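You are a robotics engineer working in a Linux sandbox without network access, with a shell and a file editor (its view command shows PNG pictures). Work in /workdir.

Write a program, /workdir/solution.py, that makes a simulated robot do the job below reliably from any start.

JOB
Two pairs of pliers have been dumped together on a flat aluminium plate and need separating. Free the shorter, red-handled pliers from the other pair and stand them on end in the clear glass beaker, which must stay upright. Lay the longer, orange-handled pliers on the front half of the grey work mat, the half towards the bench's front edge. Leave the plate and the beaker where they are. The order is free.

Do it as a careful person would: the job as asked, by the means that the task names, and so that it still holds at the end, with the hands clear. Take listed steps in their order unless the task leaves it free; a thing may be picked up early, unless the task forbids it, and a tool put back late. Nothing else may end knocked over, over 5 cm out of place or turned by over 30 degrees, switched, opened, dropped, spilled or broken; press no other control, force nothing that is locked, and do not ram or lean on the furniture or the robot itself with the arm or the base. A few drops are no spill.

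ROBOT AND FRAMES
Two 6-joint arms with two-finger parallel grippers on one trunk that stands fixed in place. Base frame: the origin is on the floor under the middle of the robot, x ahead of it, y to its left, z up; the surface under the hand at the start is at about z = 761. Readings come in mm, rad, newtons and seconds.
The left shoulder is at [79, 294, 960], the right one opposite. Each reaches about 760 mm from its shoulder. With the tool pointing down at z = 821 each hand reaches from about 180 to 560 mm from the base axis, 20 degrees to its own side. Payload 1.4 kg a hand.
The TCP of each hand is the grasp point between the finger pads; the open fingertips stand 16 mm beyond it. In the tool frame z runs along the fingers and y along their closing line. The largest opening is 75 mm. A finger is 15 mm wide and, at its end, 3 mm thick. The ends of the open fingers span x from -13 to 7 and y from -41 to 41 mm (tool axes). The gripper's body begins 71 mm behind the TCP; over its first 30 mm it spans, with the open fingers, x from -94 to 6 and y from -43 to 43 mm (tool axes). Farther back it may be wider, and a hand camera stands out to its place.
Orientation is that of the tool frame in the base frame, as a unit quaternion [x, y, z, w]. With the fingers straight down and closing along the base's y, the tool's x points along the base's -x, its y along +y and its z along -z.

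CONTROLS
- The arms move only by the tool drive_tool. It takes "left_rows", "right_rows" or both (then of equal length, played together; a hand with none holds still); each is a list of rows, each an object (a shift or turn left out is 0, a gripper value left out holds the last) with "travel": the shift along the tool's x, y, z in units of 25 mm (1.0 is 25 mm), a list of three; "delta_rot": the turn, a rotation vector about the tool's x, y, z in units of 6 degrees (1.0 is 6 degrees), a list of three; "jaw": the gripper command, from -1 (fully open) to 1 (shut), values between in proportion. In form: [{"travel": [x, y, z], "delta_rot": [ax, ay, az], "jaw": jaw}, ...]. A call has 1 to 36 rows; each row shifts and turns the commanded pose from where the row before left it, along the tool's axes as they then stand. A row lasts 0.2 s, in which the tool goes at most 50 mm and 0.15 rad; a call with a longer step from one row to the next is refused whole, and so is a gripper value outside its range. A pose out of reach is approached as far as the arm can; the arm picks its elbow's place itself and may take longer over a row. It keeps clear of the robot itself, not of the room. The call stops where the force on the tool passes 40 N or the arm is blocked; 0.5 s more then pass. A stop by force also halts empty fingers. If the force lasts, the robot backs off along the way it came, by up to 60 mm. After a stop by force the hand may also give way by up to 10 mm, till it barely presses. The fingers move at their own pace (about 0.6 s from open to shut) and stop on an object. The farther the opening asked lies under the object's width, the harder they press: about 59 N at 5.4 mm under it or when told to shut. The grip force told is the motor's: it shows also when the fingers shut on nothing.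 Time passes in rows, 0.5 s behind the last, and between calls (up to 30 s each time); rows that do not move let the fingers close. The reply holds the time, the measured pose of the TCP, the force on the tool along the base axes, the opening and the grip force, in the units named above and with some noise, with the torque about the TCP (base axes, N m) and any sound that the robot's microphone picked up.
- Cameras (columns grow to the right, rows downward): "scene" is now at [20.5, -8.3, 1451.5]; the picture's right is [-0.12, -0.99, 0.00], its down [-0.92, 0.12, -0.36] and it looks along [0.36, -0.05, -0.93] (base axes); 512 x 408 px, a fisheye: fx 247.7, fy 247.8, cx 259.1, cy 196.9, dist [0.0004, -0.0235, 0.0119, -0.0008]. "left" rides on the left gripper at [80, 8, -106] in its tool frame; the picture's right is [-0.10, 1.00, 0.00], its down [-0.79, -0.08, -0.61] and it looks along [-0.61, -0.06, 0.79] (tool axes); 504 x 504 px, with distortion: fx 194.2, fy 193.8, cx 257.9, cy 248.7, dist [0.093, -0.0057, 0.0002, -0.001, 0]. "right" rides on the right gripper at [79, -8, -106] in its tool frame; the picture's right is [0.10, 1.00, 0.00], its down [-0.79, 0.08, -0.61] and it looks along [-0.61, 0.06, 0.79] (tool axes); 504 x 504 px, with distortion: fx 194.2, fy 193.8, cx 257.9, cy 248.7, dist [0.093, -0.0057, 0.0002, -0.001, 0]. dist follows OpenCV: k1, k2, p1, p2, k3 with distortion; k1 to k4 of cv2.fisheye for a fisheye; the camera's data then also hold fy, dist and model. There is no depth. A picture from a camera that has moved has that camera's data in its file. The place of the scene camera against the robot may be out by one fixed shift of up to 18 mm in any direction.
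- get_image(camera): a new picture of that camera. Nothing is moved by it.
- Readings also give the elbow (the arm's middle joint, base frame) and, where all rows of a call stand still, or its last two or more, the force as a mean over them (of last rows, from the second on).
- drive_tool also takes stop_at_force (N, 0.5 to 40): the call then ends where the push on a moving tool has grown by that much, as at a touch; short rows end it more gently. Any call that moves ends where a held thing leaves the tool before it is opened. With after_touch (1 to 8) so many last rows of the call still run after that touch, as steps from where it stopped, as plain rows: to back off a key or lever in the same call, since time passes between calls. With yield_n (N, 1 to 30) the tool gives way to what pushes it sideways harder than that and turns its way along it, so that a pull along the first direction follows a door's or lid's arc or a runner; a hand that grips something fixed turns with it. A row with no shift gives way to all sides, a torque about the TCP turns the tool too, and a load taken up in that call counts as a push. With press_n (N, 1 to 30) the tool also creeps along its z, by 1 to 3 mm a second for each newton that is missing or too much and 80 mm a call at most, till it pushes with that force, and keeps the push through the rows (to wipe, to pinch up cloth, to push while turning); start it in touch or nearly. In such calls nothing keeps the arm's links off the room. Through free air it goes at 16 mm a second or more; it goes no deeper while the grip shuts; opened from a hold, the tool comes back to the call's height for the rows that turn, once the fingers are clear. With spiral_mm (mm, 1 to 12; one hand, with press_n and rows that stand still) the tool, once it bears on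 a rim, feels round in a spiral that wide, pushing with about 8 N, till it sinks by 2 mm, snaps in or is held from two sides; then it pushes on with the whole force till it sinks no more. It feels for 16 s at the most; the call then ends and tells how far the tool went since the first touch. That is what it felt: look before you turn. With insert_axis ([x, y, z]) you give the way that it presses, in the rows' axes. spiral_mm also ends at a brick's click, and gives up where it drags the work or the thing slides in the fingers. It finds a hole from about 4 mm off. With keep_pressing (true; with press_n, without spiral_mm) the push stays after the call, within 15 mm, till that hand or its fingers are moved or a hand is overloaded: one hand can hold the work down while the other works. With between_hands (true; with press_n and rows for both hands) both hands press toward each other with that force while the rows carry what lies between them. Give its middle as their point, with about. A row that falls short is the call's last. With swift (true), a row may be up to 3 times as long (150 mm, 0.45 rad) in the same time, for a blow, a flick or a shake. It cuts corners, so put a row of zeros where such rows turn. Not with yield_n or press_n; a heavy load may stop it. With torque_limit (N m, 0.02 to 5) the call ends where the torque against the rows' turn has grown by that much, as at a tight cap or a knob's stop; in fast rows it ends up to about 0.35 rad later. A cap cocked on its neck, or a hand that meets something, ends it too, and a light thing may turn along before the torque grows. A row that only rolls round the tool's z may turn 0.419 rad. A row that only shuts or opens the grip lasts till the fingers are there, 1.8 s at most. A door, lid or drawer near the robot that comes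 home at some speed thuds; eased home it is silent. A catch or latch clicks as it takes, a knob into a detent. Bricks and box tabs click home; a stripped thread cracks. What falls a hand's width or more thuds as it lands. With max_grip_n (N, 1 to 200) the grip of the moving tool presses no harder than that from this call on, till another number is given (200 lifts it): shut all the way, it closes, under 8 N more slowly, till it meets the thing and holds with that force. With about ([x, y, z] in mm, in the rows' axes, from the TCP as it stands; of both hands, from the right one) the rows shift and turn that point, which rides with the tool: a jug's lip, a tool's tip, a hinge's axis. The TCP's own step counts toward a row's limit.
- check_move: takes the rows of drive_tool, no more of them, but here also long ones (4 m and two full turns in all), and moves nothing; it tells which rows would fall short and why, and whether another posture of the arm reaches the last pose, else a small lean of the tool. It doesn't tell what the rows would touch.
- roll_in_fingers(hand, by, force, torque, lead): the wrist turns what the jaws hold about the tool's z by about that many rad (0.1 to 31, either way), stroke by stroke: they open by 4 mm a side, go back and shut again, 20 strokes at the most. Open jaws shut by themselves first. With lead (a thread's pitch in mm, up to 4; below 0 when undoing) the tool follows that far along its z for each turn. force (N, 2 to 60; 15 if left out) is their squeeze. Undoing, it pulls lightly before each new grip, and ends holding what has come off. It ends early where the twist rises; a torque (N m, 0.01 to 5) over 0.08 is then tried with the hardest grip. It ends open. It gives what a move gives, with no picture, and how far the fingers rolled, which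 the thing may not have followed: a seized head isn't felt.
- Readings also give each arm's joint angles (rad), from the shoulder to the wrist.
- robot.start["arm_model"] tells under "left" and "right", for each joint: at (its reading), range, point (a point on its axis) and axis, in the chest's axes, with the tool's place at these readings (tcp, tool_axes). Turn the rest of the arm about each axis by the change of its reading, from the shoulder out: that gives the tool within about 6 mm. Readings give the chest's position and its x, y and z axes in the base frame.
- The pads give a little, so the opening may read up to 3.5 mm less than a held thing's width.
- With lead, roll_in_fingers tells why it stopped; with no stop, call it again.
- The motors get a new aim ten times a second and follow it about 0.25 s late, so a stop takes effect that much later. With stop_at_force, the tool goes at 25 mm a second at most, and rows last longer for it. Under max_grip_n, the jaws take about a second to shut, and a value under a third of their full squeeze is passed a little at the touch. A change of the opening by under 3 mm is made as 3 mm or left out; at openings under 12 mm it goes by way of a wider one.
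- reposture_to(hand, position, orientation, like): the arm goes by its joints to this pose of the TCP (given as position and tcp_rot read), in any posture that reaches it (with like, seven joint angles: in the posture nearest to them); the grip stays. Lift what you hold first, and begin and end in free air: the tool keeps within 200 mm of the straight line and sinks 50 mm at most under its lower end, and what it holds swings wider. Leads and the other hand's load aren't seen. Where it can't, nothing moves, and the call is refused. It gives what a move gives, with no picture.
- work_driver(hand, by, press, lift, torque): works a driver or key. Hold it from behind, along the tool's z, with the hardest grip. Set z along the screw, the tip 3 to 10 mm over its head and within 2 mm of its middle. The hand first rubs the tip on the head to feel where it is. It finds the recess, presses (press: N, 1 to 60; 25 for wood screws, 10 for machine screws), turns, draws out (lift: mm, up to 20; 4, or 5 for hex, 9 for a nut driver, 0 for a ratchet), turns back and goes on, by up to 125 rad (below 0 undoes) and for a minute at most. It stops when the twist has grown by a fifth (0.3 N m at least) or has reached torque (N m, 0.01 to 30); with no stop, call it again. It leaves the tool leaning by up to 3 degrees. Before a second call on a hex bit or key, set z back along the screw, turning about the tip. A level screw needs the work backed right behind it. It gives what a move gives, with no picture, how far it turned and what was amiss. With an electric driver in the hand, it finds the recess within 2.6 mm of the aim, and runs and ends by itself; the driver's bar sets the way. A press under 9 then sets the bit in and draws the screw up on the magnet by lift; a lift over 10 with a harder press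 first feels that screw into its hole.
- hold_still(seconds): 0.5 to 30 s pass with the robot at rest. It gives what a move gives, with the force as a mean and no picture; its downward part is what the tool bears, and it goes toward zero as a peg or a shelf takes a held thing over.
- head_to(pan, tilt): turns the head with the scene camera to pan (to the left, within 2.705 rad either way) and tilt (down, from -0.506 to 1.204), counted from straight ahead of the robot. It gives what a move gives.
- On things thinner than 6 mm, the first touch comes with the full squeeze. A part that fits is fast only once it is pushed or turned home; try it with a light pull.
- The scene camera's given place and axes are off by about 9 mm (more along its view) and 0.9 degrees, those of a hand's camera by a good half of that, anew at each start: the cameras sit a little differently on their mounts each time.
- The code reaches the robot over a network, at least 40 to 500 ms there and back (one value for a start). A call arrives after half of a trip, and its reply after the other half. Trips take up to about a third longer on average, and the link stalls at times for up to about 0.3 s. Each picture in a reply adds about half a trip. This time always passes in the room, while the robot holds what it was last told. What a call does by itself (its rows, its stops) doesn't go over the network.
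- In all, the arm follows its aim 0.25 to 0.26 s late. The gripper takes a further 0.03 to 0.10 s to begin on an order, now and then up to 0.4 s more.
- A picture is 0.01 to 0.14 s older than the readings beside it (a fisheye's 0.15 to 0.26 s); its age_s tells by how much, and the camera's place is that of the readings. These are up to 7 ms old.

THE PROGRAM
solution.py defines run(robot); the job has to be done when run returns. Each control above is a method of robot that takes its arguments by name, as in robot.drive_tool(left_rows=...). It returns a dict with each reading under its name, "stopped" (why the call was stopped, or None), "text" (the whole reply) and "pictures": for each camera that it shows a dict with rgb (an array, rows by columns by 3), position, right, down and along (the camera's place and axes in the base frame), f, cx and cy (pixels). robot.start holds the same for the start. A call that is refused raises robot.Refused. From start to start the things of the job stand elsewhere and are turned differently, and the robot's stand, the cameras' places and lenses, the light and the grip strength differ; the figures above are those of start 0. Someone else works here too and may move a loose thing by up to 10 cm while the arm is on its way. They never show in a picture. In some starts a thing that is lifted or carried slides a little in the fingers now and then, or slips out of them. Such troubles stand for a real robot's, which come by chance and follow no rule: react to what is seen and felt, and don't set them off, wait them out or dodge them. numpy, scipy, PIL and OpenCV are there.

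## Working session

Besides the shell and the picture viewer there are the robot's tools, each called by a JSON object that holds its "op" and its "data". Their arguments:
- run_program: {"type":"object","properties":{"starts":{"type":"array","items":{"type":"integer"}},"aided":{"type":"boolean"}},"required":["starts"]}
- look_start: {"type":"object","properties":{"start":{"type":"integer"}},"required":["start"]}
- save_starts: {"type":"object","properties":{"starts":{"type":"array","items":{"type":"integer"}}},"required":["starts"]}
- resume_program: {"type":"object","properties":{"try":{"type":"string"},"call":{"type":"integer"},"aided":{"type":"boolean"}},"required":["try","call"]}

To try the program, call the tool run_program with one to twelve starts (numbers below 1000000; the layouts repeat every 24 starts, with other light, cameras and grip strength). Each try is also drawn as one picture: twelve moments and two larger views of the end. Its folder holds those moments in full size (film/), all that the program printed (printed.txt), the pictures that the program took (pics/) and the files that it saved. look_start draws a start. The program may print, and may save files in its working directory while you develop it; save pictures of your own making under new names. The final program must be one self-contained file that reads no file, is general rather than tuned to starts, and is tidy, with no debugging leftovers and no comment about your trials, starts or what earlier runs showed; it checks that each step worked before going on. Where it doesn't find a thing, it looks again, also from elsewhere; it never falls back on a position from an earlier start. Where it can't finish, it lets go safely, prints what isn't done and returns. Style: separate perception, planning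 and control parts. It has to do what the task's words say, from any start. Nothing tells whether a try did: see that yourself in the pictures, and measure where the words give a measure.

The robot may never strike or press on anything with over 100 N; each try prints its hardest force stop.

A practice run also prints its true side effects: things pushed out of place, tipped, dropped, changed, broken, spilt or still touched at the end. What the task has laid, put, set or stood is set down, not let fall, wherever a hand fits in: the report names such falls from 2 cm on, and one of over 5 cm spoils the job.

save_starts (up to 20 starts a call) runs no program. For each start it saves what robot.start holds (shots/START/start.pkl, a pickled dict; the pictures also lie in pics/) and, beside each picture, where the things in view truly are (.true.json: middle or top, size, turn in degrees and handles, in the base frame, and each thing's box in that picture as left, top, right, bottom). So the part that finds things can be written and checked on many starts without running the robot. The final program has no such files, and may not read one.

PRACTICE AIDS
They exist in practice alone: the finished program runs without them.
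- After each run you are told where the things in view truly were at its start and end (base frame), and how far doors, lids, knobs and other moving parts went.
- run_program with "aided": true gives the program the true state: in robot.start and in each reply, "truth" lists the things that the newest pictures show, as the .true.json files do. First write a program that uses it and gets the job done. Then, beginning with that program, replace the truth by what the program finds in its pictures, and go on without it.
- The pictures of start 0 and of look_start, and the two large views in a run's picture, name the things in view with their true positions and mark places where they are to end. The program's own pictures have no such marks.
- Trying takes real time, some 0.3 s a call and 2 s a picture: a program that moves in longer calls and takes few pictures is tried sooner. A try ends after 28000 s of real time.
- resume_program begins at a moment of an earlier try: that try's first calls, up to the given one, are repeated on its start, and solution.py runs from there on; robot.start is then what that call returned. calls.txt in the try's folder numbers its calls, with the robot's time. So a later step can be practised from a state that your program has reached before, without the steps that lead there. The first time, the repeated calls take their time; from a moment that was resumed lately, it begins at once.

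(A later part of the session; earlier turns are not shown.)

```bash
cd /workdir && cat src/p1a_perception.py
```

```text
# ============================================================================
# Perception
# ============================================================================

class View:
    """A picture with its camera's model and the colour cues drawn from it."""

    WOOD = (0.17, 0.45)  # log(red / green) and log(green / blue) of the bench

    def __init__(self, picture):
        self.rgb = np.asarray(picture["rgb"])
        axes = np.column_stack([picture["right"], picture["down"], picture["along"]])
        self.pose = frame(picture["position"], Rotation.from_matrix(axes).as_matrix())
        self.focal = np.array([picture["f"], picture.get("fy", picture["f"])])
        self.middle = np.array([picture["cx"], picture["cy"]])
        self.dist = np.zeros(5)
        given = picture.get("dist", ())
        self.dist[:len(given)] = given
        self.fisheye = picture.get("model") == "fisheye"
        self.open = np.ones(self.rgb.shape[:2], np.float32)

    @property
    def eye(self):
        return self.pose[:3, 3]

    def project(self, points):
        """Pixels of world points; what the lens cannot see lands outside the picture."""
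        x, y, z = np.moveaxis((points - self.eye) @ self.pose[:3, :3], -1, 0)
        k = self.dist
        radius = np.hypot(x, y) + 1e-9
        if self.fisheye:
            angle = np.minimum(np.arctan2(radius, z), 1.5)
            s = angle ** 2
            gain = angle * (1 + s * (k[0] + s * (k[1] + s * (k[2] + s * k[3])))) / radius
            u, v = x * gain, y * gain
        else:
            depth = np.maximum(z, radius / 2.2)
            a, b = x / depth, y / depth
            s = a * a + b * b
            gain = 1 + s * (k[0] + s * (k[1] + s * k[4]))
            u = a * gain + 2 * k[2] * a * b + k[3] * (s + 2 * a * a)
            v = b * gain + k[2] * (s + 2 * b * b) + 2 * k[3] * a * b
        return np.stack([u, v], -1) * self.focal + self.middle

    def silhouette(self, points, margin):
        """The pixels covered by the hull of these world points."""
        mask = np.zeros(self.open.shape, np.uint8)
        hull = cv2.convexHull(np.round(self.project(points)).astype(np.int32))
        cv2.fillConvexPoly(mask, hull, 1)
        cv2.polylines(mask, [hull], True, 1, 2 * margin + 1)
        return mask > 0

    def hide(self, points, margin):
        self.open[self.silhouette(points, margin)] = 0

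    @staticmethod
    def sample(image, pixels):
        return ndimage.map_coordinates(image, [pixels[..., 1], pixels[..., 0]], order=1)

    @cached_property
    def _logs(self):
        return np.log(cv2.GaussianBlur(self.rgb.astype(np.float32), (0, 0), 0.6) + 8)

    @cached_property
    def chroma(self):
        """Log colour ratios, freed of the camera's cast by way of the wooden bench."""
        a = self._logs[..., 0] - self._logs[..., 1]
        b = self._logs[..., 1] - self._logs[..., 2]
        wood = (b > 0.22) & (b < 0.8) & (a > -0.15) & (a < 0.4) & (self.light > np.log(90))
        if wood.sum() < 2000:
            return a, b
        return a - np.median(a[wood]) + self.WOOD[0], b - np.median(b[wood]) + self.WOOD[1]

    @cached_property
    def light(self):
        return self._logs.mean(-1)

    # Each cue is near 1 on its thing and near 0 or below elsewhere.

    @cached_property
    def red(self):
        a, b = self.chroma
        return (a - b - 0.05) / 0.7

    @cached_property
    def orange(self):
        a, b = self.chroma
        return (np.minimum(a, b + 0.1) - 0.2) / 0.35

    @cached_property
    def grey(self):
        a, b = self.chroma
        return np.minimum((0.5 - b - 0.5 * a) / 0.4, 1.3) - 2 * np.maximum(a - 0.35, 0)

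    @cached_property
    def dark(self):
        return 1 - np.exp(self.light) / 130

    @cached_property
    def line(self):
        """Thin lines that are darker than what lies on both sides of them."""
        size = 5 if self.fisheye else 9
        kernel = cv2.getStructuringElement(cv2.MORPH_ELLIPSE, (size, size))
        depth = cv2.morphologyEx(self.light, cv2.MORPH_BLACKHAT, kernel)
        return np.tanh(depth / (0.15 if self.fisheye else 0.4))

    def edges(self, shape, pixels, across, radius):
        """How far along `across` the shape's edge lies from each pixel, and if there is one."""
        steps = np.arange(-radius - 2, radius + 2.01, 0.25)
        probes = pixels[:, None] + steps[:, None] * across[:, None]
        profile = self.sample(getattr(self, shape.cue), probes)
        if shape.cue == "line":
            strength = ndimage.gaussian_filter1d(profile, 4, axis=1)
        else:
            strength = -12 * ndimage.gaussian_filter1d(profile, 3, axis=1, order=1)
            strength *= np.roll(profile, 8, axis=1) > shape.inside
        blocked = ndimage.minimum_filter1d(self.sample(self.open, probes), 13, axis=1) < 0.99
        strength[blocked] = 0
        favour = (np.abs(steps) <= radius) * (1 - 0.4 * (steps / radius) ** 2)
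        best = np.clip((np.minimum(strength, 2) * favour).argmax(1), 1, len(steps) - 2)
        before, peak, after = (strength[np.arange(len(best)), best + i] for i in (-1, 0, 1))
        fine = (after - before) / np.maximum(4 * peak - 2 * before - 2 * after, 1e-6)
        return steps[best] + 0.25 * np.clip(fine, -1, 1), peak > 0.2, ~blocked[:, len(steps) // 2]


class Outline:
    """A rigid shape, given by points on its edge, their outward normals and their tangents."""

    def __init__(self, cue, points, normals, tangents=None, inside=0.4):
        self.cue, self.inside = cue, inside
        self.points, self.normals = np.asarray(points, float), np.asarray(normals, float)
        self.tangents = np.cross(self.normals, UP) if tangents is None else unit(tangents)

    def outline(self, eye):
        return self.points, self.normals, self.tangents

    def splayed(self, points, splay):
        return points

    @classmethod
    def joined(cls, parts):
        """One shape from several, each given with its pose."""
        points = np.vstack([carry(pose, part.points) for part, pose in parts])
        normals = np.vstack([part.normals @ pose[:3, :3].T for part, pose in parts])
        return cls(parts[0][0].cue, points, normals)

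    @classmethod
    def rectangle(cls, size, spacing):
        corners = np.array([[-1, -1, 0], [1, -1, 0], [1, 1, 0], [-1, 1, 0]]) * [*size, 0] / 2
        points, normals = [], []
        for start, end in zip(corners, np.roll(corners, -1, axis=0)):
            for share in np.linspace(0.04, 0.96, int(np.linalg.norm(end - start) / spacing)):
                points.append(start + share * (end - start))
                normals.append(np.cross(unit(end - start), UP))
        return cls("grey", points, normals)

    @classmethod
    def ring(cls, radius):
        angles = np.linspace(0, 2 * np.pi, 72, endpoint=False)
        normals = np.column_stack([np.cos(angles), np.sin(angles), 0 * angles])
        return cls("line", radius * normals, normals)

    @classmethod
    def fingertips(cls, opening):
        """The fingers' ends as the hand's camera sees them, in the tool's axes."""
        strokes = [((4, 0, 16), (-6, 0, 16), (0, -1, 0), 4),
                   ((-11, 0, 13), (-27, 0, -2), (0, -1, 0), 6),
                   ((7, 3.6, 12), (6, 7.5, -12), (0, 1, 0), 10),
                   ((7, 1.3, 16), (7, 1.9, 16), (1, 0, 1), 3)]
        points, normals, tangents = [], [], []
        for side in (np.array([1, 1, 1]), np.array([1, -1, 1])):
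            for start, end, normal, count in strokes:
                points += list((np.linspace(start, end, count) + (0, opening / 2, 0)) * side)
                normals += [unit(normal) * side] * count
                tangents += [np.subtract(end, start) * side] * count
        return cls("dark", points, normals, tangents, inside=-0.3)


class Pliers:
    """A kind of pliers, known by its two coloured handles.

    Its x runs toward the head, its z stands square on its flat side, and its origin
    lies midway between the handles. Each handle may be splayed outward about the pivot.
    """

    inside = 0.25
    HALF_THICKNESS = 7.0

    def __init__(self, cue, end, collar, pivot, spread, radius, head):
        self.cue, self.end, self.collar, self.pivot, self.head = cue, end, collar, pivot, head
        self.tip = head[-1][0]
        stations = np.linspace(end, collar, len(spread))
        self.spread = CubicSpline(stations, spread)
        self.radius = CubicSpline(stations, radius)

    def width(self, x, splay=0.0):
        x = np.clip(x, self.end, self.collar)
        return 2 * float(self.spread(x) + self.radius(x) + (self.pivot - x) * np.tan(splay))

    def splayed(self, points, splay):
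        x, y, z = (points - (self.pivot, 0, 0)).T
        angle = -splay * np.sign(y) * (x < 0)
        cos, sin = np.cos(angle), np.sin(angle)
        return np.column_stack([self.pivot + x * cos - y * sin, x * sin + y * cos, z])

    def outline(self, eye):
        x = np.linspace(self.end + 7, self.collar - 4, 20)
        points, normals = [], []
        for side in (1, -1):
            middles = np.column_stack([x, side * self.spread(x), 0 * x])
            along = np.column_stack([1 + 0 * x, side * self.spread(x, 1), 0 * x])
            across = unit(np.cross(along, middles - eye))
            axes = np.column_stack([self.radius(x), self.radius(x), self.HALF_THICKNESS + 0 * x])
            bulge = axes * unit(axes * across)
            points += [middles + bulge, middles - bulge]
            normals += [across, -across]

            cap = np.array([self.end + 5, side * self.spread(self.end), 0])
            sideways = unit(np.cross(cap - eye, (1, 0, 0)))
            back = unit(np.cross(cap - eye, sideways))
            fan = unit([back + k * sideways for k in (-0.6, -0.2, 0.2, 0.6)])
            axes = np.array([5, self.radius(self.end), self.HALF_THICKNESS])
            points.append(cap + axes * unit(axes * fan))
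            normals.append(fan)

            points.append([(self.collar, side * self.spread(self.collar) + y, 5) for y in (-2, 0, 2)])
            normals.append([(1, 0, 0)] * 3)
        points, normals = np.vstack(points), np.vstack(normals)
        return points, normals, unit(np.cross(normals, points - eye))

    @cached_property
    def parts(self):
        """The head and the two handles, each by points on its hull."""
        handle = np.array([(x, self.spread(x) + side * self.radius(x), 0)
                           for x in np.linspace(self.end, self.collar, 6) for side in (-1, 1)])
        head = self.footprint[self.footprint[:, 0] >= self.collar]
        return [np.vstack([part + self.HALF_THICKNESS * UP, part - self.HALF_THICKNESS * UP])
                for part in (head, handle, handle * (1, -1, 1))]

    @cached_property
    def footprint(self):
        """Points along the shut pair's outer edges and middle."""
        handles = [(x, self.width(x) / 2) for x in np.linspace(self.end, self.collar, 8)]
        return np.array([(x, side * half, 0) for x, half in handles + self.head for side in (-1, 0, 1)])


RED = Pliers("red", end=-50.6, collar=51.2, pivot=81.5, spread=(20.3, 20.8, 20.3, 17.7, 13.2),
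             radius=(6.1, 6.4, 6.4, 6.8, 8.5), head=[(75, 14), (100, 12), (122, 7)])
ORANGE = Pliers("orange", end=-80.3, collar=87.6, pivot=117.0, spread=(21.7, 22.5, 22.1, 19.0, 13.7),
                radius=(6.2, 6.4, 6.2, 7.0, 9.0), head=[(112, 20), (137, 25), (162, 24)])
PLATE = Outline.rectangle(PLATE_SIZE, 6)
MAT = Outline.rectangle(MAT_SIZE, 10)
RIM = Outline.ring(RIM_RADIUS)


@dataclass
class Placed:
    """A shape at a pose, and how well a picture bears that out."""

    shape: object
    pose: np.ndarray
    splay: float = 0.0
    hits: int = 0       # outline points that lie on an edge
    visible: int = 0    # outline points that the picture could show

    def sound(self, share, hits):
        return self.hits >= max(hits, share * self.visible)

    def at(self, pose):
        return replace(self, pose=pose)

    @property
    def footprint(self):
        return carry(self.pose, self.shape.splayed(self.shape.footprint, self.splay))


def best_of(matches):
    return max(matches, key=lambda match: match.hits)


def leeway(xy, z, tilt, yaw, splay=0.01):
    """How far a fit may stray: mm in and out of the shape's plane, then degrees."""
    return np.array([xy, xy, z, tilt * DEG, tilt * DEG, yaw * DEG, splay * DEG])


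def search(view, guess, reach, turns, cell=2.0):
    """Slide and turn a shape in its own plane; the best place for each turn, best first."""
    shape = guess.shape
    points, normals, _ = shape.outline(1e4 * UP)
    points = shape.splayed(points, guess.splay)
    if shape.cue == "line":
        taps, weights = [points, points - 7 * normals, points + 7 * normals], [1, -0.5, -0.5]
    else:
        taps, weights = [points - 4 * normals, points + 4 * normals], [1, -1]
    weights = np.repeat(weights, len(points)).astype(np.float32)
    taps = np.vstack(taps)

    border = int(np.linalg.norm(taps[:, :2], axis=1).max() / cell) + 2
    half = (np.broadcast_to(reach, 2) / cell).astype(int)
    x, y = np.meshgrid(*(np.arange(-h - border, h + border + 1) * cell for h in half), indexing="ij")
    pixels = view.project(carry(guess.pose, np.stack([x, y, 0 * x], -1)))
    neutral = 0.0 if shape.cue == "line" else 0.5
    plane = view.sample((np.clip(getattr(view, shape.cue), 0, 1) - neutral) * view.open, pixels)

    found = []
    for turn in turns:
        score = np.zeros(2 * half + 1, np.float32)
        cells = np.round(carry(level_frame(0, 0, 0, turn), taps)[:, :2] / cell).astype(int) + border
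        for (i, j), weight in zip(cells, weights):
            score += weight * plane[i:i + score.shape[0], j:j + score.shape[1]]
        best = (np.unravel_index(score.argmax(), score.shape) - half) * cell
        found.append((score.max(), guess.at(guess.pose @ level_frame(*best, 0, turn))))
    return [place for _, place in sorted(found, key=lambda entry: -entry[0])]


def fit(view, guess, stray, radii, start=None):
    """Adjust a shape's pose and splay till its outline lies on the picture's edges.

    `stray` is a leeway round the guess; each radius (pixels) is one round of looking for edges.
    """
    shape = guess.shape
    state = np.zeros(7)
    if start is not None:
        state[:6] = np.r_[carry(inverse(guess.pose), start[:3, 3]), turn_between(guess.pose, start)]
    stiffness = np.diag(1 / stray ** 2)
    nudges = np.diag([0.05] * 3 + [0.0005] * 4)

    def pose_at(values):
        return guess.pose @ frame(values[:3], values[3:6])

    def pixels_of(points, values):
        return view.project(carry(pose_at(values), shape.splayed(points, guess.splay + values[6])))

    for radius in radii:
        points, normals, tangents = shape.outline(carry(inverse(pose_at(state)), view.eye))
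        pixels = pixels_of(points, state)
        across = unit(pixels_of(points + tangents, state) - pixels)[:, ::-1] * (1, -1)
        across *= np.sign((across * (pixels_of(points + normals, state) - pixels)).sum(1))[:, None]
        shift, found, visible = view.edges(shape, pixels, across, radius)
        goals, across, points = (pixels + shift[:, None] * across)[found], across[found], points[found]

        def misses(values):
            return ((pixels_of(points, values) - goals) * across).sum(1)

        for _ in range(4):
            miss = misses(state)
            slope = np.column_stack([(misses(state + n) - miss) / n.sum() for n in nudges])
            weighted = slope.T / (1 + (miss / max(0.5, radius / 4)) ** 2)
            state = state - np.linalg.solve(weighted @ slope + stiffness,
                                            weighted @ miss + stiffness @ state)
    hits = int((np.abs(misses(state)) < 1.2).sum())
    return Placed(shape, pose_at(state), guess.splay + state[6], hits, int(visible.sum()))


def locate(view, guess, reach, turns, stray, radii, cell=2.0, tries=3):
    """Search for a shape round a guess, and refine the best places found."""
    places = search(view, guess, reach, np.asarray(turns) * DEG, cell)
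    return best_of([fit(view, place, stray, radii) for place in places[:tries]])
```

```bash
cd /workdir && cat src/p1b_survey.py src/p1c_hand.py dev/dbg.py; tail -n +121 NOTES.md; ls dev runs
```

```text
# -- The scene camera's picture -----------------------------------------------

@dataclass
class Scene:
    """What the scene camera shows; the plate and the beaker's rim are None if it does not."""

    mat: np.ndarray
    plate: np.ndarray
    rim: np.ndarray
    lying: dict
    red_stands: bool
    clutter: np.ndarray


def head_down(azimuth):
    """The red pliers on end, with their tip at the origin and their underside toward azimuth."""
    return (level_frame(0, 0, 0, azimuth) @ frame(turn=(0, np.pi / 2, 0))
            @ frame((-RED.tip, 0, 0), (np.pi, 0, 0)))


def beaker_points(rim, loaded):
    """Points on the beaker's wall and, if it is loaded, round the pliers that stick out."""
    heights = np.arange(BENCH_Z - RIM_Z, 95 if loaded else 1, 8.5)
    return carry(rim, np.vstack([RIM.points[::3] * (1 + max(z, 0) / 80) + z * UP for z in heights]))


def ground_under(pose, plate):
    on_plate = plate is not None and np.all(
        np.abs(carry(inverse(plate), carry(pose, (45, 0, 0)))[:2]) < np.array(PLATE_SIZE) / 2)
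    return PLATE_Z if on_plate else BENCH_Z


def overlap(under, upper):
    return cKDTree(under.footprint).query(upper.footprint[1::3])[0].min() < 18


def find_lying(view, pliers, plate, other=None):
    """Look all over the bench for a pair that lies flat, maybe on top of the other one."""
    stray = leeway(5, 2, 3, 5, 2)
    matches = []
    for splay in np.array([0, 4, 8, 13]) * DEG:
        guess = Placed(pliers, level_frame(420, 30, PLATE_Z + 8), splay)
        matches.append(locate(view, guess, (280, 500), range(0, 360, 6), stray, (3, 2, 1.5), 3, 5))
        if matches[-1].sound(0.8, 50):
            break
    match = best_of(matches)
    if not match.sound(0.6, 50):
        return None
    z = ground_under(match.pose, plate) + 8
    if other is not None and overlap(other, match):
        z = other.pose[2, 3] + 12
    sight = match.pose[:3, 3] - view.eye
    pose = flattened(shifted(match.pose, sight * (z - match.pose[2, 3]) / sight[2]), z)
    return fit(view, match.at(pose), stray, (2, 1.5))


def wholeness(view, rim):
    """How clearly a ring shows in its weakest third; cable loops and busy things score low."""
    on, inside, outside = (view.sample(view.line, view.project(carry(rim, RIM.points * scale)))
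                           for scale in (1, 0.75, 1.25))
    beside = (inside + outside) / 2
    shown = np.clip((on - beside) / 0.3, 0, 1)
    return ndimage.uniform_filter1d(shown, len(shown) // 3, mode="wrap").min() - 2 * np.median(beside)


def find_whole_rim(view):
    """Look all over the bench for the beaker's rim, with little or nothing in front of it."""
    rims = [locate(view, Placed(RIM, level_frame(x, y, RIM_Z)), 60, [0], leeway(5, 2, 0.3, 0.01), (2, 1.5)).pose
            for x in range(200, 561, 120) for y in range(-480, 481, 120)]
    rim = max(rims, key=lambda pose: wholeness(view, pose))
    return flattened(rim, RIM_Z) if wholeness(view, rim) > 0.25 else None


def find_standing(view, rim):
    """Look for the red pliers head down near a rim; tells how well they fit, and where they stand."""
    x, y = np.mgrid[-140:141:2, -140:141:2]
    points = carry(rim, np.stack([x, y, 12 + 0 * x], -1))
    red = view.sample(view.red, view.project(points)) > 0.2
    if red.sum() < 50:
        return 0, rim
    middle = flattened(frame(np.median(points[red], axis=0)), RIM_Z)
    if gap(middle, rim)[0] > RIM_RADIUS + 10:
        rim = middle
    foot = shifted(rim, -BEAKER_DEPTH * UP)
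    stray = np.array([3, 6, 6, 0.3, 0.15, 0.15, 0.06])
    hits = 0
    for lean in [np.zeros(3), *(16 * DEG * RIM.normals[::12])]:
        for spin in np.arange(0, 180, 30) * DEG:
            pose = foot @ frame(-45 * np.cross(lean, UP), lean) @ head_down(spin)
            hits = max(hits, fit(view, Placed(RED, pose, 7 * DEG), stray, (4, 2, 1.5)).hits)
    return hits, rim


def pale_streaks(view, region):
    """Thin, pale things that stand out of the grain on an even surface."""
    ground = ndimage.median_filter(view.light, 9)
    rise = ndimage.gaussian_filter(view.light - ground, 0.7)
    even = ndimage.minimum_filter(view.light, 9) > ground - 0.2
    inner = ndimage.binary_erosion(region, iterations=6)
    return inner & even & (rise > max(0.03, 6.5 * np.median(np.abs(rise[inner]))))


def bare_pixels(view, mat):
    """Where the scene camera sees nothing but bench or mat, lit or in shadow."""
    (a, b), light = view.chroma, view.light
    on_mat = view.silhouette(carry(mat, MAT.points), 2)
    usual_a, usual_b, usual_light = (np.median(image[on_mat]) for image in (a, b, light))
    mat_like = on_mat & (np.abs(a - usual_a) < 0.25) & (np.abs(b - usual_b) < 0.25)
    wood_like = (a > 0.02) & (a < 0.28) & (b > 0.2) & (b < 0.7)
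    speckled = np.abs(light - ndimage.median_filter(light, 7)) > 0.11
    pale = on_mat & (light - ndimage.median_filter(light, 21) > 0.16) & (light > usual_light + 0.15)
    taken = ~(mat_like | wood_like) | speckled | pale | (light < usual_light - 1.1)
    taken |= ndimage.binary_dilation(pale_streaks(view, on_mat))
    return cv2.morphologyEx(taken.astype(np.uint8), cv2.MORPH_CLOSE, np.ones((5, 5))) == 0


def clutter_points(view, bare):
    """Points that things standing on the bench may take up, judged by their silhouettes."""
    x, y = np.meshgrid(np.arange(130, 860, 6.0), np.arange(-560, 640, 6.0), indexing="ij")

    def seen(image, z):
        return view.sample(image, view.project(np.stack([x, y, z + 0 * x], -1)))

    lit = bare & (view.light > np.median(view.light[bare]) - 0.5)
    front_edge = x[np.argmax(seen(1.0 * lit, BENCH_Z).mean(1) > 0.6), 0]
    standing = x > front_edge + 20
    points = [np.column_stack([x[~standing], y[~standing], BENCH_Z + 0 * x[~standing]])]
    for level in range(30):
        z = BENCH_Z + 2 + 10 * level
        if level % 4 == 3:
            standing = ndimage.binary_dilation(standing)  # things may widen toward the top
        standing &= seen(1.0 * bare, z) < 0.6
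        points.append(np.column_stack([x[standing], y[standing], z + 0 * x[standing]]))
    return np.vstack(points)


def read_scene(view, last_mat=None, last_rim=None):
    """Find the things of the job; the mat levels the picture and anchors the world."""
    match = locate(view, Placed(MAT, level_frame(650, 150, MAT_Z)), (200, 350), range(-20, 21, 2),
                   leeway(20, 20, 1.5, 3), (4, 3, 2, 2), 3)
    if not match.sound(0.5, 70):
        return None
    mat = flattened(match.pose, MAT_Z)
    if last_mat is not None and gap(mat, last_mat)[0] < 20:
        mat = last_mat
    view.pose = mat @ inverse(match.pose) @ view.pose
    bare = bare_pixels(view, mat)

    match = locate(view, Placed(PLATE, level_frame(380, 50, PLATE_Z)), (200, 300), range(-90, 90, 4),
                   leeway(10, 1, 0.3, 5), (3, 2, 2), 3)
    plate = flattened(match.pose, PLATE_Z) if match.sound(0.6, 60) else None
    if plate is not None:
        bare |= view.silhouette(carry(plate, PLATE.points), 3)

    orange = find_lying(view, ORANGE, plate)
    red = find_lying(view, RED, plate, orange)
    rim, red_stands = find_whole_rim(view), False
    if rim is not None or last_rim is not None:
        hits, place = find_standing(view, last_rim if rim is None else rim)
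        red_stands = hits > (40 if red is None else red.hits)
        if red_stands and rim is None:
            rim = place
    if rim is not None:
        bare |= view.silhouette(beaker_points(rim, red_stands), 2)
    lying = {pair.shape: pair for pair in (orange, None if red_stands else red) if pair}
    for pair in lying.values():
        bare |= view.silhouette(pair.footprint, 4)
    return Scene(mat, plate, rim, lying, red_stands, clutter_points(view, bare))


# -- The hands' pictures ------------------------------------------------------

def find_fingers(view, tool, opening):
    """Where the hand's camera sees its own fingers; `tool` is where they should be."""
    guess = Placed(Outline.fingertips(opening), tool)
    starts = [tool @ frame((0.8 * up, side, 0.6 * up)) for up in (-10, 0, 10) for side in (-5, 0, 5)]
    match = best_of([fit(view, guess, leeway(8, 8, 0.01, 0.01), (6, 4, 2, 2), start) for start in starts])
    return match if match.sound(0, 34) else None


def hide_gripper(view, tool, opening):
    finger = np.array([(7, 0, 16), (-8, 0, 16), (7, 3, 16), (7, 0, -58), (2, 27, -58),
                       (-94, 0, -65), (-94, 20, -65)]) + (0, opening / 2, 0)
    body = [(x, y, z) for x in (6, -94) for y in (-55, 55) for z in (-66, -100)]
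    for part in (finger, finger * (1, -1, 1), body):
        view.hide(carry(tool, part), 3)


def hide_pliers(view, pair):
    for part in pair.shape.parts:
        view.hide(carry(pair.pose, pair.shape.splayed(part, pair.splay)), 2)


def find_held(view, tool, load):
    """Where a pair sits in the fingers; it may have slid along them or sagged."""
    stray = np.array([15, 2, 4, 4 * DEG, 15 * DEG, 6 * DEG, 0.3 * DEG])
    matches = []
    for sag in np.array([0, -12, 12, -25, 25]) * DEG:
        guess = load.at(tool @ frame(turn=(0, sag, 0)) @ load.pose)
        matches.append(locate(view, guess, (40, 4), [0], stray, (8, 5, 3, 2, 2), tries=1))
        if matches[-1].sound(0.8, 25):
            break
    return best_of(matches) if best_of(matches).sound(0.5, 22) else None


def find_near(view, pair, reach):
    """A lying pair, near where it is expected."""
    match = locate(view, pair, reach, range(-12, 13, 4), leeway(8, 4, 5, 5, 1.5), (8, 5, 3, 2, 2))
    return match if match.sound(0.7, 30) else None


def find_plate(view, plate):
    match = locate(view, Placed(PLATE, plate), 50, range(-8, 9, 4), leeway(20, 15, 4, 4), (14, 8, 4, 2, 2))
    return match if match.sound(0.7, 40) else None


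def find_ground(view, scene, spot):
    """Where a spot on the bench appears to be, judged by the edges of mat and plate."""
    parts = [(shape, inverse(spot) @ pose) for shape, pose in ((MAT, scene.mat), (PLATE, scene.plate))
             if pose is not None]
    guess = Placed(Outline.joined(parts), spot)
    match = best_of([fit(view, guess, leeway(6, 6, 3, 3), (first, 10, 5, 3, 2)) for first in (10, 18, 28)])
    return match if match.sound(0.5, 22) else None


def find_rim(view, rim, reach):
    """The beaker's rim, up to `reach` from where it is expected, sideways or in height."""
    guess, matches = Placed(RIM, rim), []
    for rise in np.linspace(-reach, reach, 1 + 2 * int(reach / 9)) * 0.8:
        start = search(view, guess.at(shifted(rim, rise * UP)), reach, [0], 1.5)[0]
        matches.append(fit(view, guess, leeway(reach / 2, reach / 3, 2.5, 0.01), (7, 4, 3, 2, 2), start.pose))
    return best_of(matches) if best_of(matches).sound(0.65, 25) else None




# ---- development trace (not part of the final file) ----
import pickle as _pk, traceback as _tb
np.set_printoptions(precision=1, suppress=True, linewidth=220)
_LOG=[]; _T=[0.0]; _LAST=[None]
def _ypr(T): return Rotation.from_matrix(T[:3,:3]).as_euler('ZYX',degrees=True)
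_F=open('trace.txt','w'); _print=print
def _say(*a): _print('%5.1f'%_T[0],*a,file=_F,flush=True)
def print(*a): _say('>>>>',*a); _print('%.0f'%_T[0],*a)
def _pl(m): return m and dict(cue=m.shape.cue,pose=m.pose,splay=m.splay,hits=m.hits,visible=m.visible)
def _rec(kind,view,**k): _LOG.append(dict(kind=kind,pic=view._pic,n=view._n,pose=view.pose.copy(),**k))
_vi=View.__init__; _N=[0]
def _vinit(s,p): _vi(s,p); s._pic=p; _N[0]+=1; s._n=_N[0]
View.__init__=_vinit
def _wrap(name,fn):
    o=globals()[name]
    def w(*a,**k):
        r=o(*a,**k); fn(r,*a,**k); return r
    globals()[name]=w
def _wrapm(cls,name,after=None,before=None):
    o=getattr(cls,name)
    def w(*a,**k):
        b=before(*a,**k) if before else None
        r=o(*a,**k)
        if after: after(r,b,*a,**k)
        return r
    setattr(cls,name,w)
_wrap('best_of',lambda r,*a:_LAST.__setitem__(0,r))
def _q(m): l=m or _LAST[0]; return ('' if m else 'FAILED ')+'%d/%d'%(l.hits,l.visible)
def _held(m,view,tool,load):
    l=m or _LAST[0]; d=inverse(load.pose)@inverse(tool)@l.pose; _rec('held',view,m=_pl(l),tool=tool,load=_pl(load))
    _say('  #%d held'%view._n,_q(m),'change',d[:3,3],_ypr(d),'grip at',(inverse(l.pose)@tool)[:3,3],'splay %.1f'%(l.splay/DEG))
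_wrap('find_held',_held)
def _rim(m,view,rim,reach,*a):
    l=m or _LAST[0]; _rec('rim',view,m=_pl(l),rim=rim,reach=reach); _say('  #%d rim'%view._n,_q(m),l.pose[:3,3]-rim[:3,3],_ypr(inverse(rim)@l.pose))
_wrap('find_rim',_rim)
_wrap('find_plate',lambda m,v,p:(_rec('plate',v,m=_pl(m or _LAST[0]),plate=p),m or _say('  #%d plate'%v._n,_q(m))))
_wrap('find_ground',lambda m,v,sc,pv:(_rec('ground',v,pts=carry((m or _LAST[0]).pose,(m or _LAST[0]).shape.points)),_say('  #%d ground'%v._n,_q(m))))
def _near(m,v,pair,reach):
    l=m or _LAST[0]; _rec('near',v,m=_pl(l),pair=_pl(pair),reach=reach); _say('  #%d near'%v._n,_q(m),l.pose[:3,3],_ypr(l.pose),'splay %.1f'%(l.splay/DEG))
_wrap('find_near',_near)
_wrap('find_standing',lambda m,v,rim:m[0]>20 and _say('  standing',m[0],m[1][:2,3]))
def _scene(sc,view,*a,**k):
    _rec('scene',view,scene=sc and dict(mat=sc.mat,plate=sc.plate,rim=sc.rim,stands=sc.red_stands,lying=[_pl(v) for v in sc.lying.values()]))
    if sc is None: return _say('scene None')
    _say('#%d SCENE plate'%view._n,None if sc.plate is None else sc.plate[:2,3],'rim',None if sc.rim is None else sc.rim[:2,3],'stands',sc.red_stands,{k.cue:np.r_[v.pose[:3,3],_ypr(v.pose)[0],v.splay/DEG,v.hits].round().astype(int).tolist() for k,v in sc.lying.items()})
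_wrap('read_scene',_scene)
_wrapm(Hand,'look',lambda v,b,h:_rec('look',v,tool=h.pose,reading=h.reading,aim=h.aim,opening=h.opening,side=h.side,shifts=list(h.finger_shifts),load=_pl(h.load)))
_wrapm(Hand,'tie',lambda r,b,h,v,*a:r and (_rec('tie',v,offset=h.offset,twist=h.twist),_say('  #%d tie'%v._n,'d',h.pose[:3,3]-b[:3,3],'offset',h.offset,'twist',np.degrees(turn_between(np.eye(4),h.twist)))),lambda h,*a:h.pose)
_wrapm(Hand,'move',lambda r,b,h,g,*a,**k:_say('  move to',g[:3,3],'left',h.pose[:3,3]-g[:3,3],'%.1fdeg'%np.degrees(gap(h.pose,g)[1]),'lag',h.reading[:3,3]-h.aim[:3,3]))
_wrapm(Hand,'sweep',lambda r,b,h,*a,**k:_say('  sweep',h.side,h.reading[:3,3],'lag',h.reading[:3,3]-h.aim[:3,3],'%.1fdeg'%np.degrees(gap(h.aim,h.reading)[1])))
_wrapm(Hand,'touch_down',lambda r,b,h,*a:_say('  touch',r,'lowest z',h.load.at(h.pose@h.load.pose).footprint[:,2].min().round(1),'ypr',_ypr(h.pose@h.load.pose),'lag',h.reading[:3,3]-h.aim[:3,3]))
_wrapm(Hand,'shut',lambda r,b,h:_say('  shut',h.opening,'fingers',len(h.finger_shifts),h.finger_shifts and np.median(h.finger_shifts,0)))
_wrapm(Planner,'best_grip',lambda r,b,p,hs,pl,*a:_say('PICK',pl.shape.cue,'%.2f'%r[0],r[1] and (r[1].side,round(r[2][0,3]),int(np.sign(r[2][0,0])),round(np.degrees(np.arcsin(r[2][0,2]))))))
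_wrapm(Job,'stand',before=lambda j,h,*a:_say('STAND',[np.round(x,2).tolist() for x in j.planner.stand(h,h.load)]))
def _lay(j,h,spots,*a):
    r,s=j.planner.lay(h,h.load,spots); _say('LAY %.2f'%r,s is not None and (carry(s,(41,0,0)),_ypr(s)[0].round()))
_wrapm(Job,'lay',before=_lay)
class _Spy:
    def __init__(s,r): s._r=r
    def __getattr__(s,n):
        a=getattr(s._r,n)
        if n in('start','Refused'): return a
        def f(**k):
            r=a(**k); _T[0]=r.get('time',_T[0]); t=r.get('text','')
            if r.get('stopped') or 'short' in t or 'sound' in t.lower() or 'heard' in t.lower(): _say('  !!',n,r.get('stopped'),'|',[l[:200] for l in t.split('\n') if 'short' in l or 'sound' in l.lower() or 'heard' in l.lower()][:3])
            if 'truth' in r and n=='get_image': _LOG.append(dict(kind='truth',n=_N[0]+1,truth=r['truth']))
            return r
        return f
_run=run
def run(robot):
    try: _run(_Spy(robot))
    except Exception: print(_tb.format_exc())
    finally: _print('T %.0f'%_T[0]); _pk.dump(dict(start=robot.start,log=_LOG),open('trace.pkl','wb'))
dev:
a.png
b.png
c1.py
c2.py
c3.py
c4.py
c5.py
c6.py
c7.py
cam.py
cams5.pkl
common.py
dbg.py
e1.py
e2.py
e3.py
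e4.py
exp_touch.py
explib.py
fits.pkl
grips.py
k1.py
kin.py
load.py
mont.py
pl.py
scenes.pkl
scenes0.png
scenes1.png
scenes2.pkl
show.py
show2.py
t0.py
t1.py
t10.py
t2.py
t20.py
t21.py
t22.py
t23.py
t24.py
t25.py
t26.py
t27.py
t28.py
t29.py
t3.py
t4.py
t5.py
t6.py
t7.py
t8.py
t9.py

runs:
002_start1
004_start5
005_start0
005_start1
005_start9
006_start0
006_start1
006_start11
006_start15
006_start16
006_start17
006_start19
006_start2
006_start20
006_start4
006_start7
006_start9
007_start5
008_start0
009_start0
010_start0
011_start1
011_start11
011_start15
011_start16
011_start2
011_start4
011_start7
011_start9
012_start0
```

```bash
cd /workdir && cat runs/011_start9/trace.txt | cut -c1-220 | head -120; ls runs/011_start9 runs/011_start9/film
```

```text
  2.8   sweep left [ 254.9  409.4 1033.1] lag [-0.1 -0.6 -1.9] 0.4deg
  6.7   sweep right [ 254.1 -407.1 1033.7] lag [-0.9  2.9 -1.3] 0.4deg
  8.0 #3 SCENE plate [361.3 141. ] rim [ 300.9 -110.1] stands False {'orange': [362, 181, 777, -89, 0, 76], 'red': [371, 181, 789, -91, 1, 94]}
  8.0 PICK red 1.03 ('left', 6, 1, 30)
 14.7   sweep left [371.4 177.2 905.8] lag [0.9 2.2 2.5] 0.8deg
 14.7   #4 tie d [-7.6 14.7  0.8] offset [-7.6 14.7  0.8] twist [-0.7 -0.1 -0.5]
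 14.7   #4 near 94/94 [369.5 181.2 786. ] [-90.6  -2.4   2.9] splay 0.2
 19.6   move to [368.7 175.4 840.6] left [-1.9 -0.4 -1.5] 0.4deg lag [-2.7 -0.3 -3.4]
 19.6   #5 tie d [-0.2  0.9 -2. ] offset [-7.8 15.7 -1.2] twist [-0.5  0.2 -0.5]
 19.6   #5 near 94/94 [369.3 181.4 786.4] [-90.7  -2.1   7.2] splay 0.3
 22.1   move to [367.4 175.5 816.8] left [-0.4  0.8  0.3] 0.5deg lag [ 2.4 -0.1  4.6]
 22.1   #6 tie d [ 0.6 -0.2  0.7] offset [-7.2 15.5 -0.5] twist [-0.8 -0.  -0.5]
 22.1   #6 near 93/94 [369.6 181.4 787.6] [-90.8  -2.1   9.4] splay 0.2
 23.9   move to [367.1 175.5 802. ] left [ 0.2  0.7 -0.6] 0.8deg lag [ 0.9 -0.3  3.4]
 23.9   #7 tie d [-0.3 -0.2 -0.1] offset [-7.5 15.3 -0.6] twist [-0.7  0.1 -0.5]
 23.9   #7 near 90/94 [369.4 181.6 787.7] [-90.9  -2.6  10.1] splay 0.2
 28.8   move to [366.8 175.9 802.1] left [-0.1 -0.4  0.2] 0.3deg lag [-3.6  1.  -5. ]
 32.0   shut 53.0 fingers 4 [-5.3  0.5  3.9]
 35.7   #8 held 59/64 change [1.2 0.4 4.3] [ 2.1  0.  -5.6] grip at [ 5.6 -1.6 10.2] splay 0.0
 35.7   #8 ground 125/149
 35.7   #8 tie d [0.4 2.9 0.8] offset [-7.  18.3  0.2] twist [-1.1  0.2 -0.8]
 35.7 STAND [1.04, [-1.96, -1.0]]
 47.0   sweep left [ 274.5  -28.8 1004.6] lag [ 1.   4.1 -4.5] 1.3deg
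 47.0   #9 held 60/63 change [ 0.6  0.  -1.4] [ 0.9 -0.   1.3] grip at [ 5.  -1.5 11.6] splay 0.3
 47.0   #9 rim 58/72 [-5.2 -6.1  8.2] [-0.   0.1 -4.5]
 47.0   #9 tie d [ 4.8 -5.3 -0.5] offset [-2.2 12.9 -0.3] twist [ 1.6  4.  -1.2]
 50.0   move to [ 306.8  -99.9 1016.5] left [-1.1  1.3 -2. ] 1.3deg lag [ 0.8  4.  -6.6]
 51.3   move to [306.8 -99.9 989.5] left [-0.7 -0.2  1.9] 0.2deg lag [ 0.1  3.8 -4.7]
 51.3   #10 held 59/63 change [-0.7 -0.2  0.6] [-0.4  0.4 -1.3] grip at [ 5.7 -1.5 11. ] splay 0.3
 51.3   #10 rim 39/44 [-2.4 -0.8  8.9] [-0.   3.4 -1.3]
 51.3   #10 tie d [-5.2 -2.1 -8.4] offset [-7.4 10.8 -8.8] twist [0.6 6.7 1.1]
 53.6   move to [ 306.5 -100.4  980.8] left [ 0.5  0.1 -1.2] 0.3deg lag [ -0.6   4.1 -10.3]
 55.7   move to [ 306.5 -100.4  952.8] left [ 0.2 -0.2 -0.1] 0.2deg lag [ 0.4  2.7 -6.3]
 55.7   #11 held 59/63 change [0.2 0.1 0.5] [-0.   0.7 -2.1] grip at [ 5.3 -1.9 10.6] splay 0.3
 55.7   #11 rim 34/51 [-1.1 -1.4 -1.1] [-0.  -2.6  1.4]
 55.7   #11 tie d [5.6 3.9 0.4] offset [-1.8 14.7 -8.4] twist [ 1.3  4.2 -0.4]
 59.0   move to [ 306.8 -101.   926.2] left [ 0.5 -0.  -0.9] 0.3deg lag [-1.2  5.7 -9.5]
 59.0   #12 held 62/63 change [-0.1  0.1 -0.5] [-0.  -0.7 -0.5] grip at [ 5.5 -2.1 11. ] splay 0.4
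 61.4   move to [ 307.1 -100.7  899. ] left [-0.2  0.3 -1.2] 0.2deg lag [-0.4  4.  -4.5]
 67.4   touch True lowest z 763.6 ypr [ -85.3   89.4 -153. ] lag [-0.1  2.9  5.7]
 67.4   #13 held 48/64 change [ 2.   0.6 -2.8] [1.2 5.4 1.7] grip at [ 2.1 -2.4 14.2] splay 0.4
 71.1   move to [333.6 -52.4 908.7] left [ -0.8  -2.5 -10.7] 0.4deg lag [-2.2  0.2 -8.5]
 72.7   move to [332.8 -54.9 947.9] left [ 1.9 -0.1 -1.1] 0.3deg lag [-0.3  0.1 -9.6]
 82.4   sweep left [ 257.6  409.4 1033.3] lag [ 2.6 -0.6 -1.7] 0.6deg
 83.5   standing 52 [ 301.3 -110.6]
 83.5 #14 SCENE plate [361.6 140.7] rim [ 301.3 -110.6] stands True {'orange': [368, 181, 777, -89, 0, 94]}
 83.5 PICK orange 0.64 ('left', 43, 1, 12)
 93.4   sweep left [372.1 123.2 902.5] lag [1.6 0.2 3.9] 0.8deg
 93.4   #15 tie d [-5.6 -1.2  7.3] offset [-7.4 13.5 -1.1] twist [-1.  -2.  -0.3]
 93.4   #15 near 92/94 [367.3 180.2 775.8] [-89.4  -0.2   1.9] splay 0.1
 96.0   move to [367.4 136.8 828.6] left [ 2.1 -0.1 -0.3] 0.4deg lag [ 2.1 -1.3  3.5]
 96.0   #16 tie d [0.1 0.2 1.1] offset [-7.2 13.7 -0. ] twist [-1.4 -1.6 -0.1]
 96.0   #16 near FAILED 45/94 [381.4 180.  774.8] [-97.8  -0.5   1.1] splay 0.2
 96.0 >>>> Setback: the orange pliers are not where they were.
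 99.3   move to [363.1 135.3 901.3] left [ 0.1 -0.5 -0.1] 0.4deg lag [-2.3 -0.4 -5.5]
103.4   sweep left [ 256.   409.3 1029.8] lag [ 1.  -0.7 -5.2] 0.8deg
104.6   standing 52 [ 301.4 -110.6]
104.6 #17 SCENE plate [361.8 141.2] rim [ 301.4 -110.6] stands True {'orange': [355, 182, 777, -85, 13, 94]}
104.6 PICK orange 0.52 ('left', 82, -1, 12)
118.3   sweep left [368.6  88.5 893. ] lag [-0.4  1.2  3. ] 0.5deg
118.3   #18 tie d [1.4 7.3 0.5] offset [-5.8 20.9  0.5] twist [ 1.1  1.6 -0.1]
118.3   #18 near 65/65 [354.8 186.4 779.4] [-85.1  -3.   -0.5] splay 13.1
122.1   move to [361.8 105.9 835.2] left [-0.9  1.4 -1.5] 0.4deg lag [-1.4 -0.2  1. ]
122.1   #19 tie d [-0.9 -2.7  0.1] offset [-6.7 18.3  0.6] twist [ 0.9  2.2 -0.1]
122.1   #19 near 58/61 [353.8 186.3 780.6] [-84.8  -1.6   1.5] splay 13.1
124.5   move to [360.9 105.4 810.5] left [-0.6  0.1 -1.8] 0.3deg lag [ 1.1 -1.5  2.7]
124.5   #20 tie d [ 1.1 -0.5 -0.5] offset [-5.7 17.8  0.1] twist [ 0.9  2.6 -0.1]
124.5   #20 near 59/63 [353.4 186.3 782.9] [-84.7  -0.2   2.2] splay 12.7
125.9   move to [360.5 105.1 794.8] left [-0.2 -0.5  1.4] 0.3deg lag [ 1.7 -2.6  4.2]
125.9   #21 tie d [-0.1  0.9  0.6] offset [-5.8 18.7  0.6] twist [ 0.7  2.3 -0. ]
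125.9   #21 near 53/59 [353.4 188.1 783.3] [-84.9  -0.6   1.6] splay 12.6
127.2   move to [360.2 107.  795.7] left [-1.3 -0.1 -0.4] 0.4deg lag [ 1.3 -3.4  3.5]
129.1   shut 49.5 fingers 5 [-5.3  0.5  3.9]
132.8   #22 held 48/58 change [12.   1.  -4.8] [-0.9  0.9  1. ] grip at [69.2  0.5 17.1] splay -0.1
132.8   #22 ground 83/83
132.8   #22 tie d [-4.3 -1.4  4.3] offset [-10.1  17.4   4.9] twist [ 0.3  3.3 -0.5]
132.8 LAY 0.52 (array([505. , 160.8, 770. ]), np.float64(-87.0))
135.8   sweep left [468.7 113.3 856.1] lag [-3.5 -2.  -6.1] 1.0deg
135.8   #23 held 48/58 change [ 2.4 -0.  -0.7] [0.1 1.  1.2] grip at [66.5  0.8 19. ] splay -0.1
135.8   #23 ground 72/70
135.8   #23 tie d [ 3.8  2.9 -2. ] offset [-6.3 20.2  2.9] twist [1.6 1.5 0.1]
138.1   move to [462.3 135.3 844. ] left [-0.5  0.5 -2.4] 0.3deg lag [ -6.   -1.  -16.9]
138.1   #24 held 51/58 change [-2.7  0.1  0.8] [-0.1 -1.  -0.6] grip at [69.5  0.7 17. ] splay -0.2
138.1   #24 ground 61/61
138.1   #24 tie d [-0.6  1.5 -0.9] offset [-6.9 21.7  1.9] twist [1.7 1.6 0. ]
141.1   move to [507.3 132.4 807. ] left [-0.4 -0.2 -0.8] 0.3deg lag [-5.7 -2.2 -7.9]
141.1   #25 held 52/58 change [-3.5 -0.   0.7] [-0.3 -1.5 -1.2] grip at [73.4  0.8 14.4] splay -0.2
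141.1   #25 ground 81/81
141.1   #25 tie d [-3.  -2.5 -2.5] offset [-9.9 19.2 -0.6] twist [ 1.8  1.2 -0.1]
143.2   move to [507.6 128.5 798.4] left [-0.9 -0.3 -0.7] 0.2deg lag [-3.9 -1.6 -5.3]
148.4   touch True lowest z 772.5 ypr [-86.9   0.2   0.2] lag [-2.9 -2.3  8.2]
148.4   #26 held 50/56 change [-4.6  0.5  7.7] [0.5 2.6 1.1] grip at [77.6 -0.2 10.3] splay -0.7
148.4   #26 ground 91/93
148.4   #26 tie d [ 2.8 -3.7  3.7] offset [-7.1 15.4  3.1] twist [2.2 3.4 1.1]
153.1   move to [511.6 123.  810.8] left [-0.4  0.2 -2. ] 0.3deg lag [ -4.7   2.1 -11.8]
154.7   move to [466.6 123.  845.8] left [ 3.  -0.9  6.3] 0.5deg lag [-1.7  1.2 -5.5]
162.0   sweep left [ 256.   408.8 1029.7] lag [ 1.  -1.2 -5.3] 1.1deg
163.2   standing 53 [ 301.4 -110.8]
163.2 #27 SCENE plate [361.6 140.5] rim [ 301.4 -110.8] stands True {'orange': [507, 197, 769, -86, 0, 94]}
runs/011_start9:
calls.txt
film
film.png
pics
printed.txt
solution.py
trace.pkl
trace.txt

runs/011_start9/film:
00_0s.png
01_8s.png
02_25s.png
03_44s.png
04_56s.png
05_73s.png
06_84s.png
07_105s.png
08_118s.png
09_133s.png
10_162s.png
11_164s.png
```

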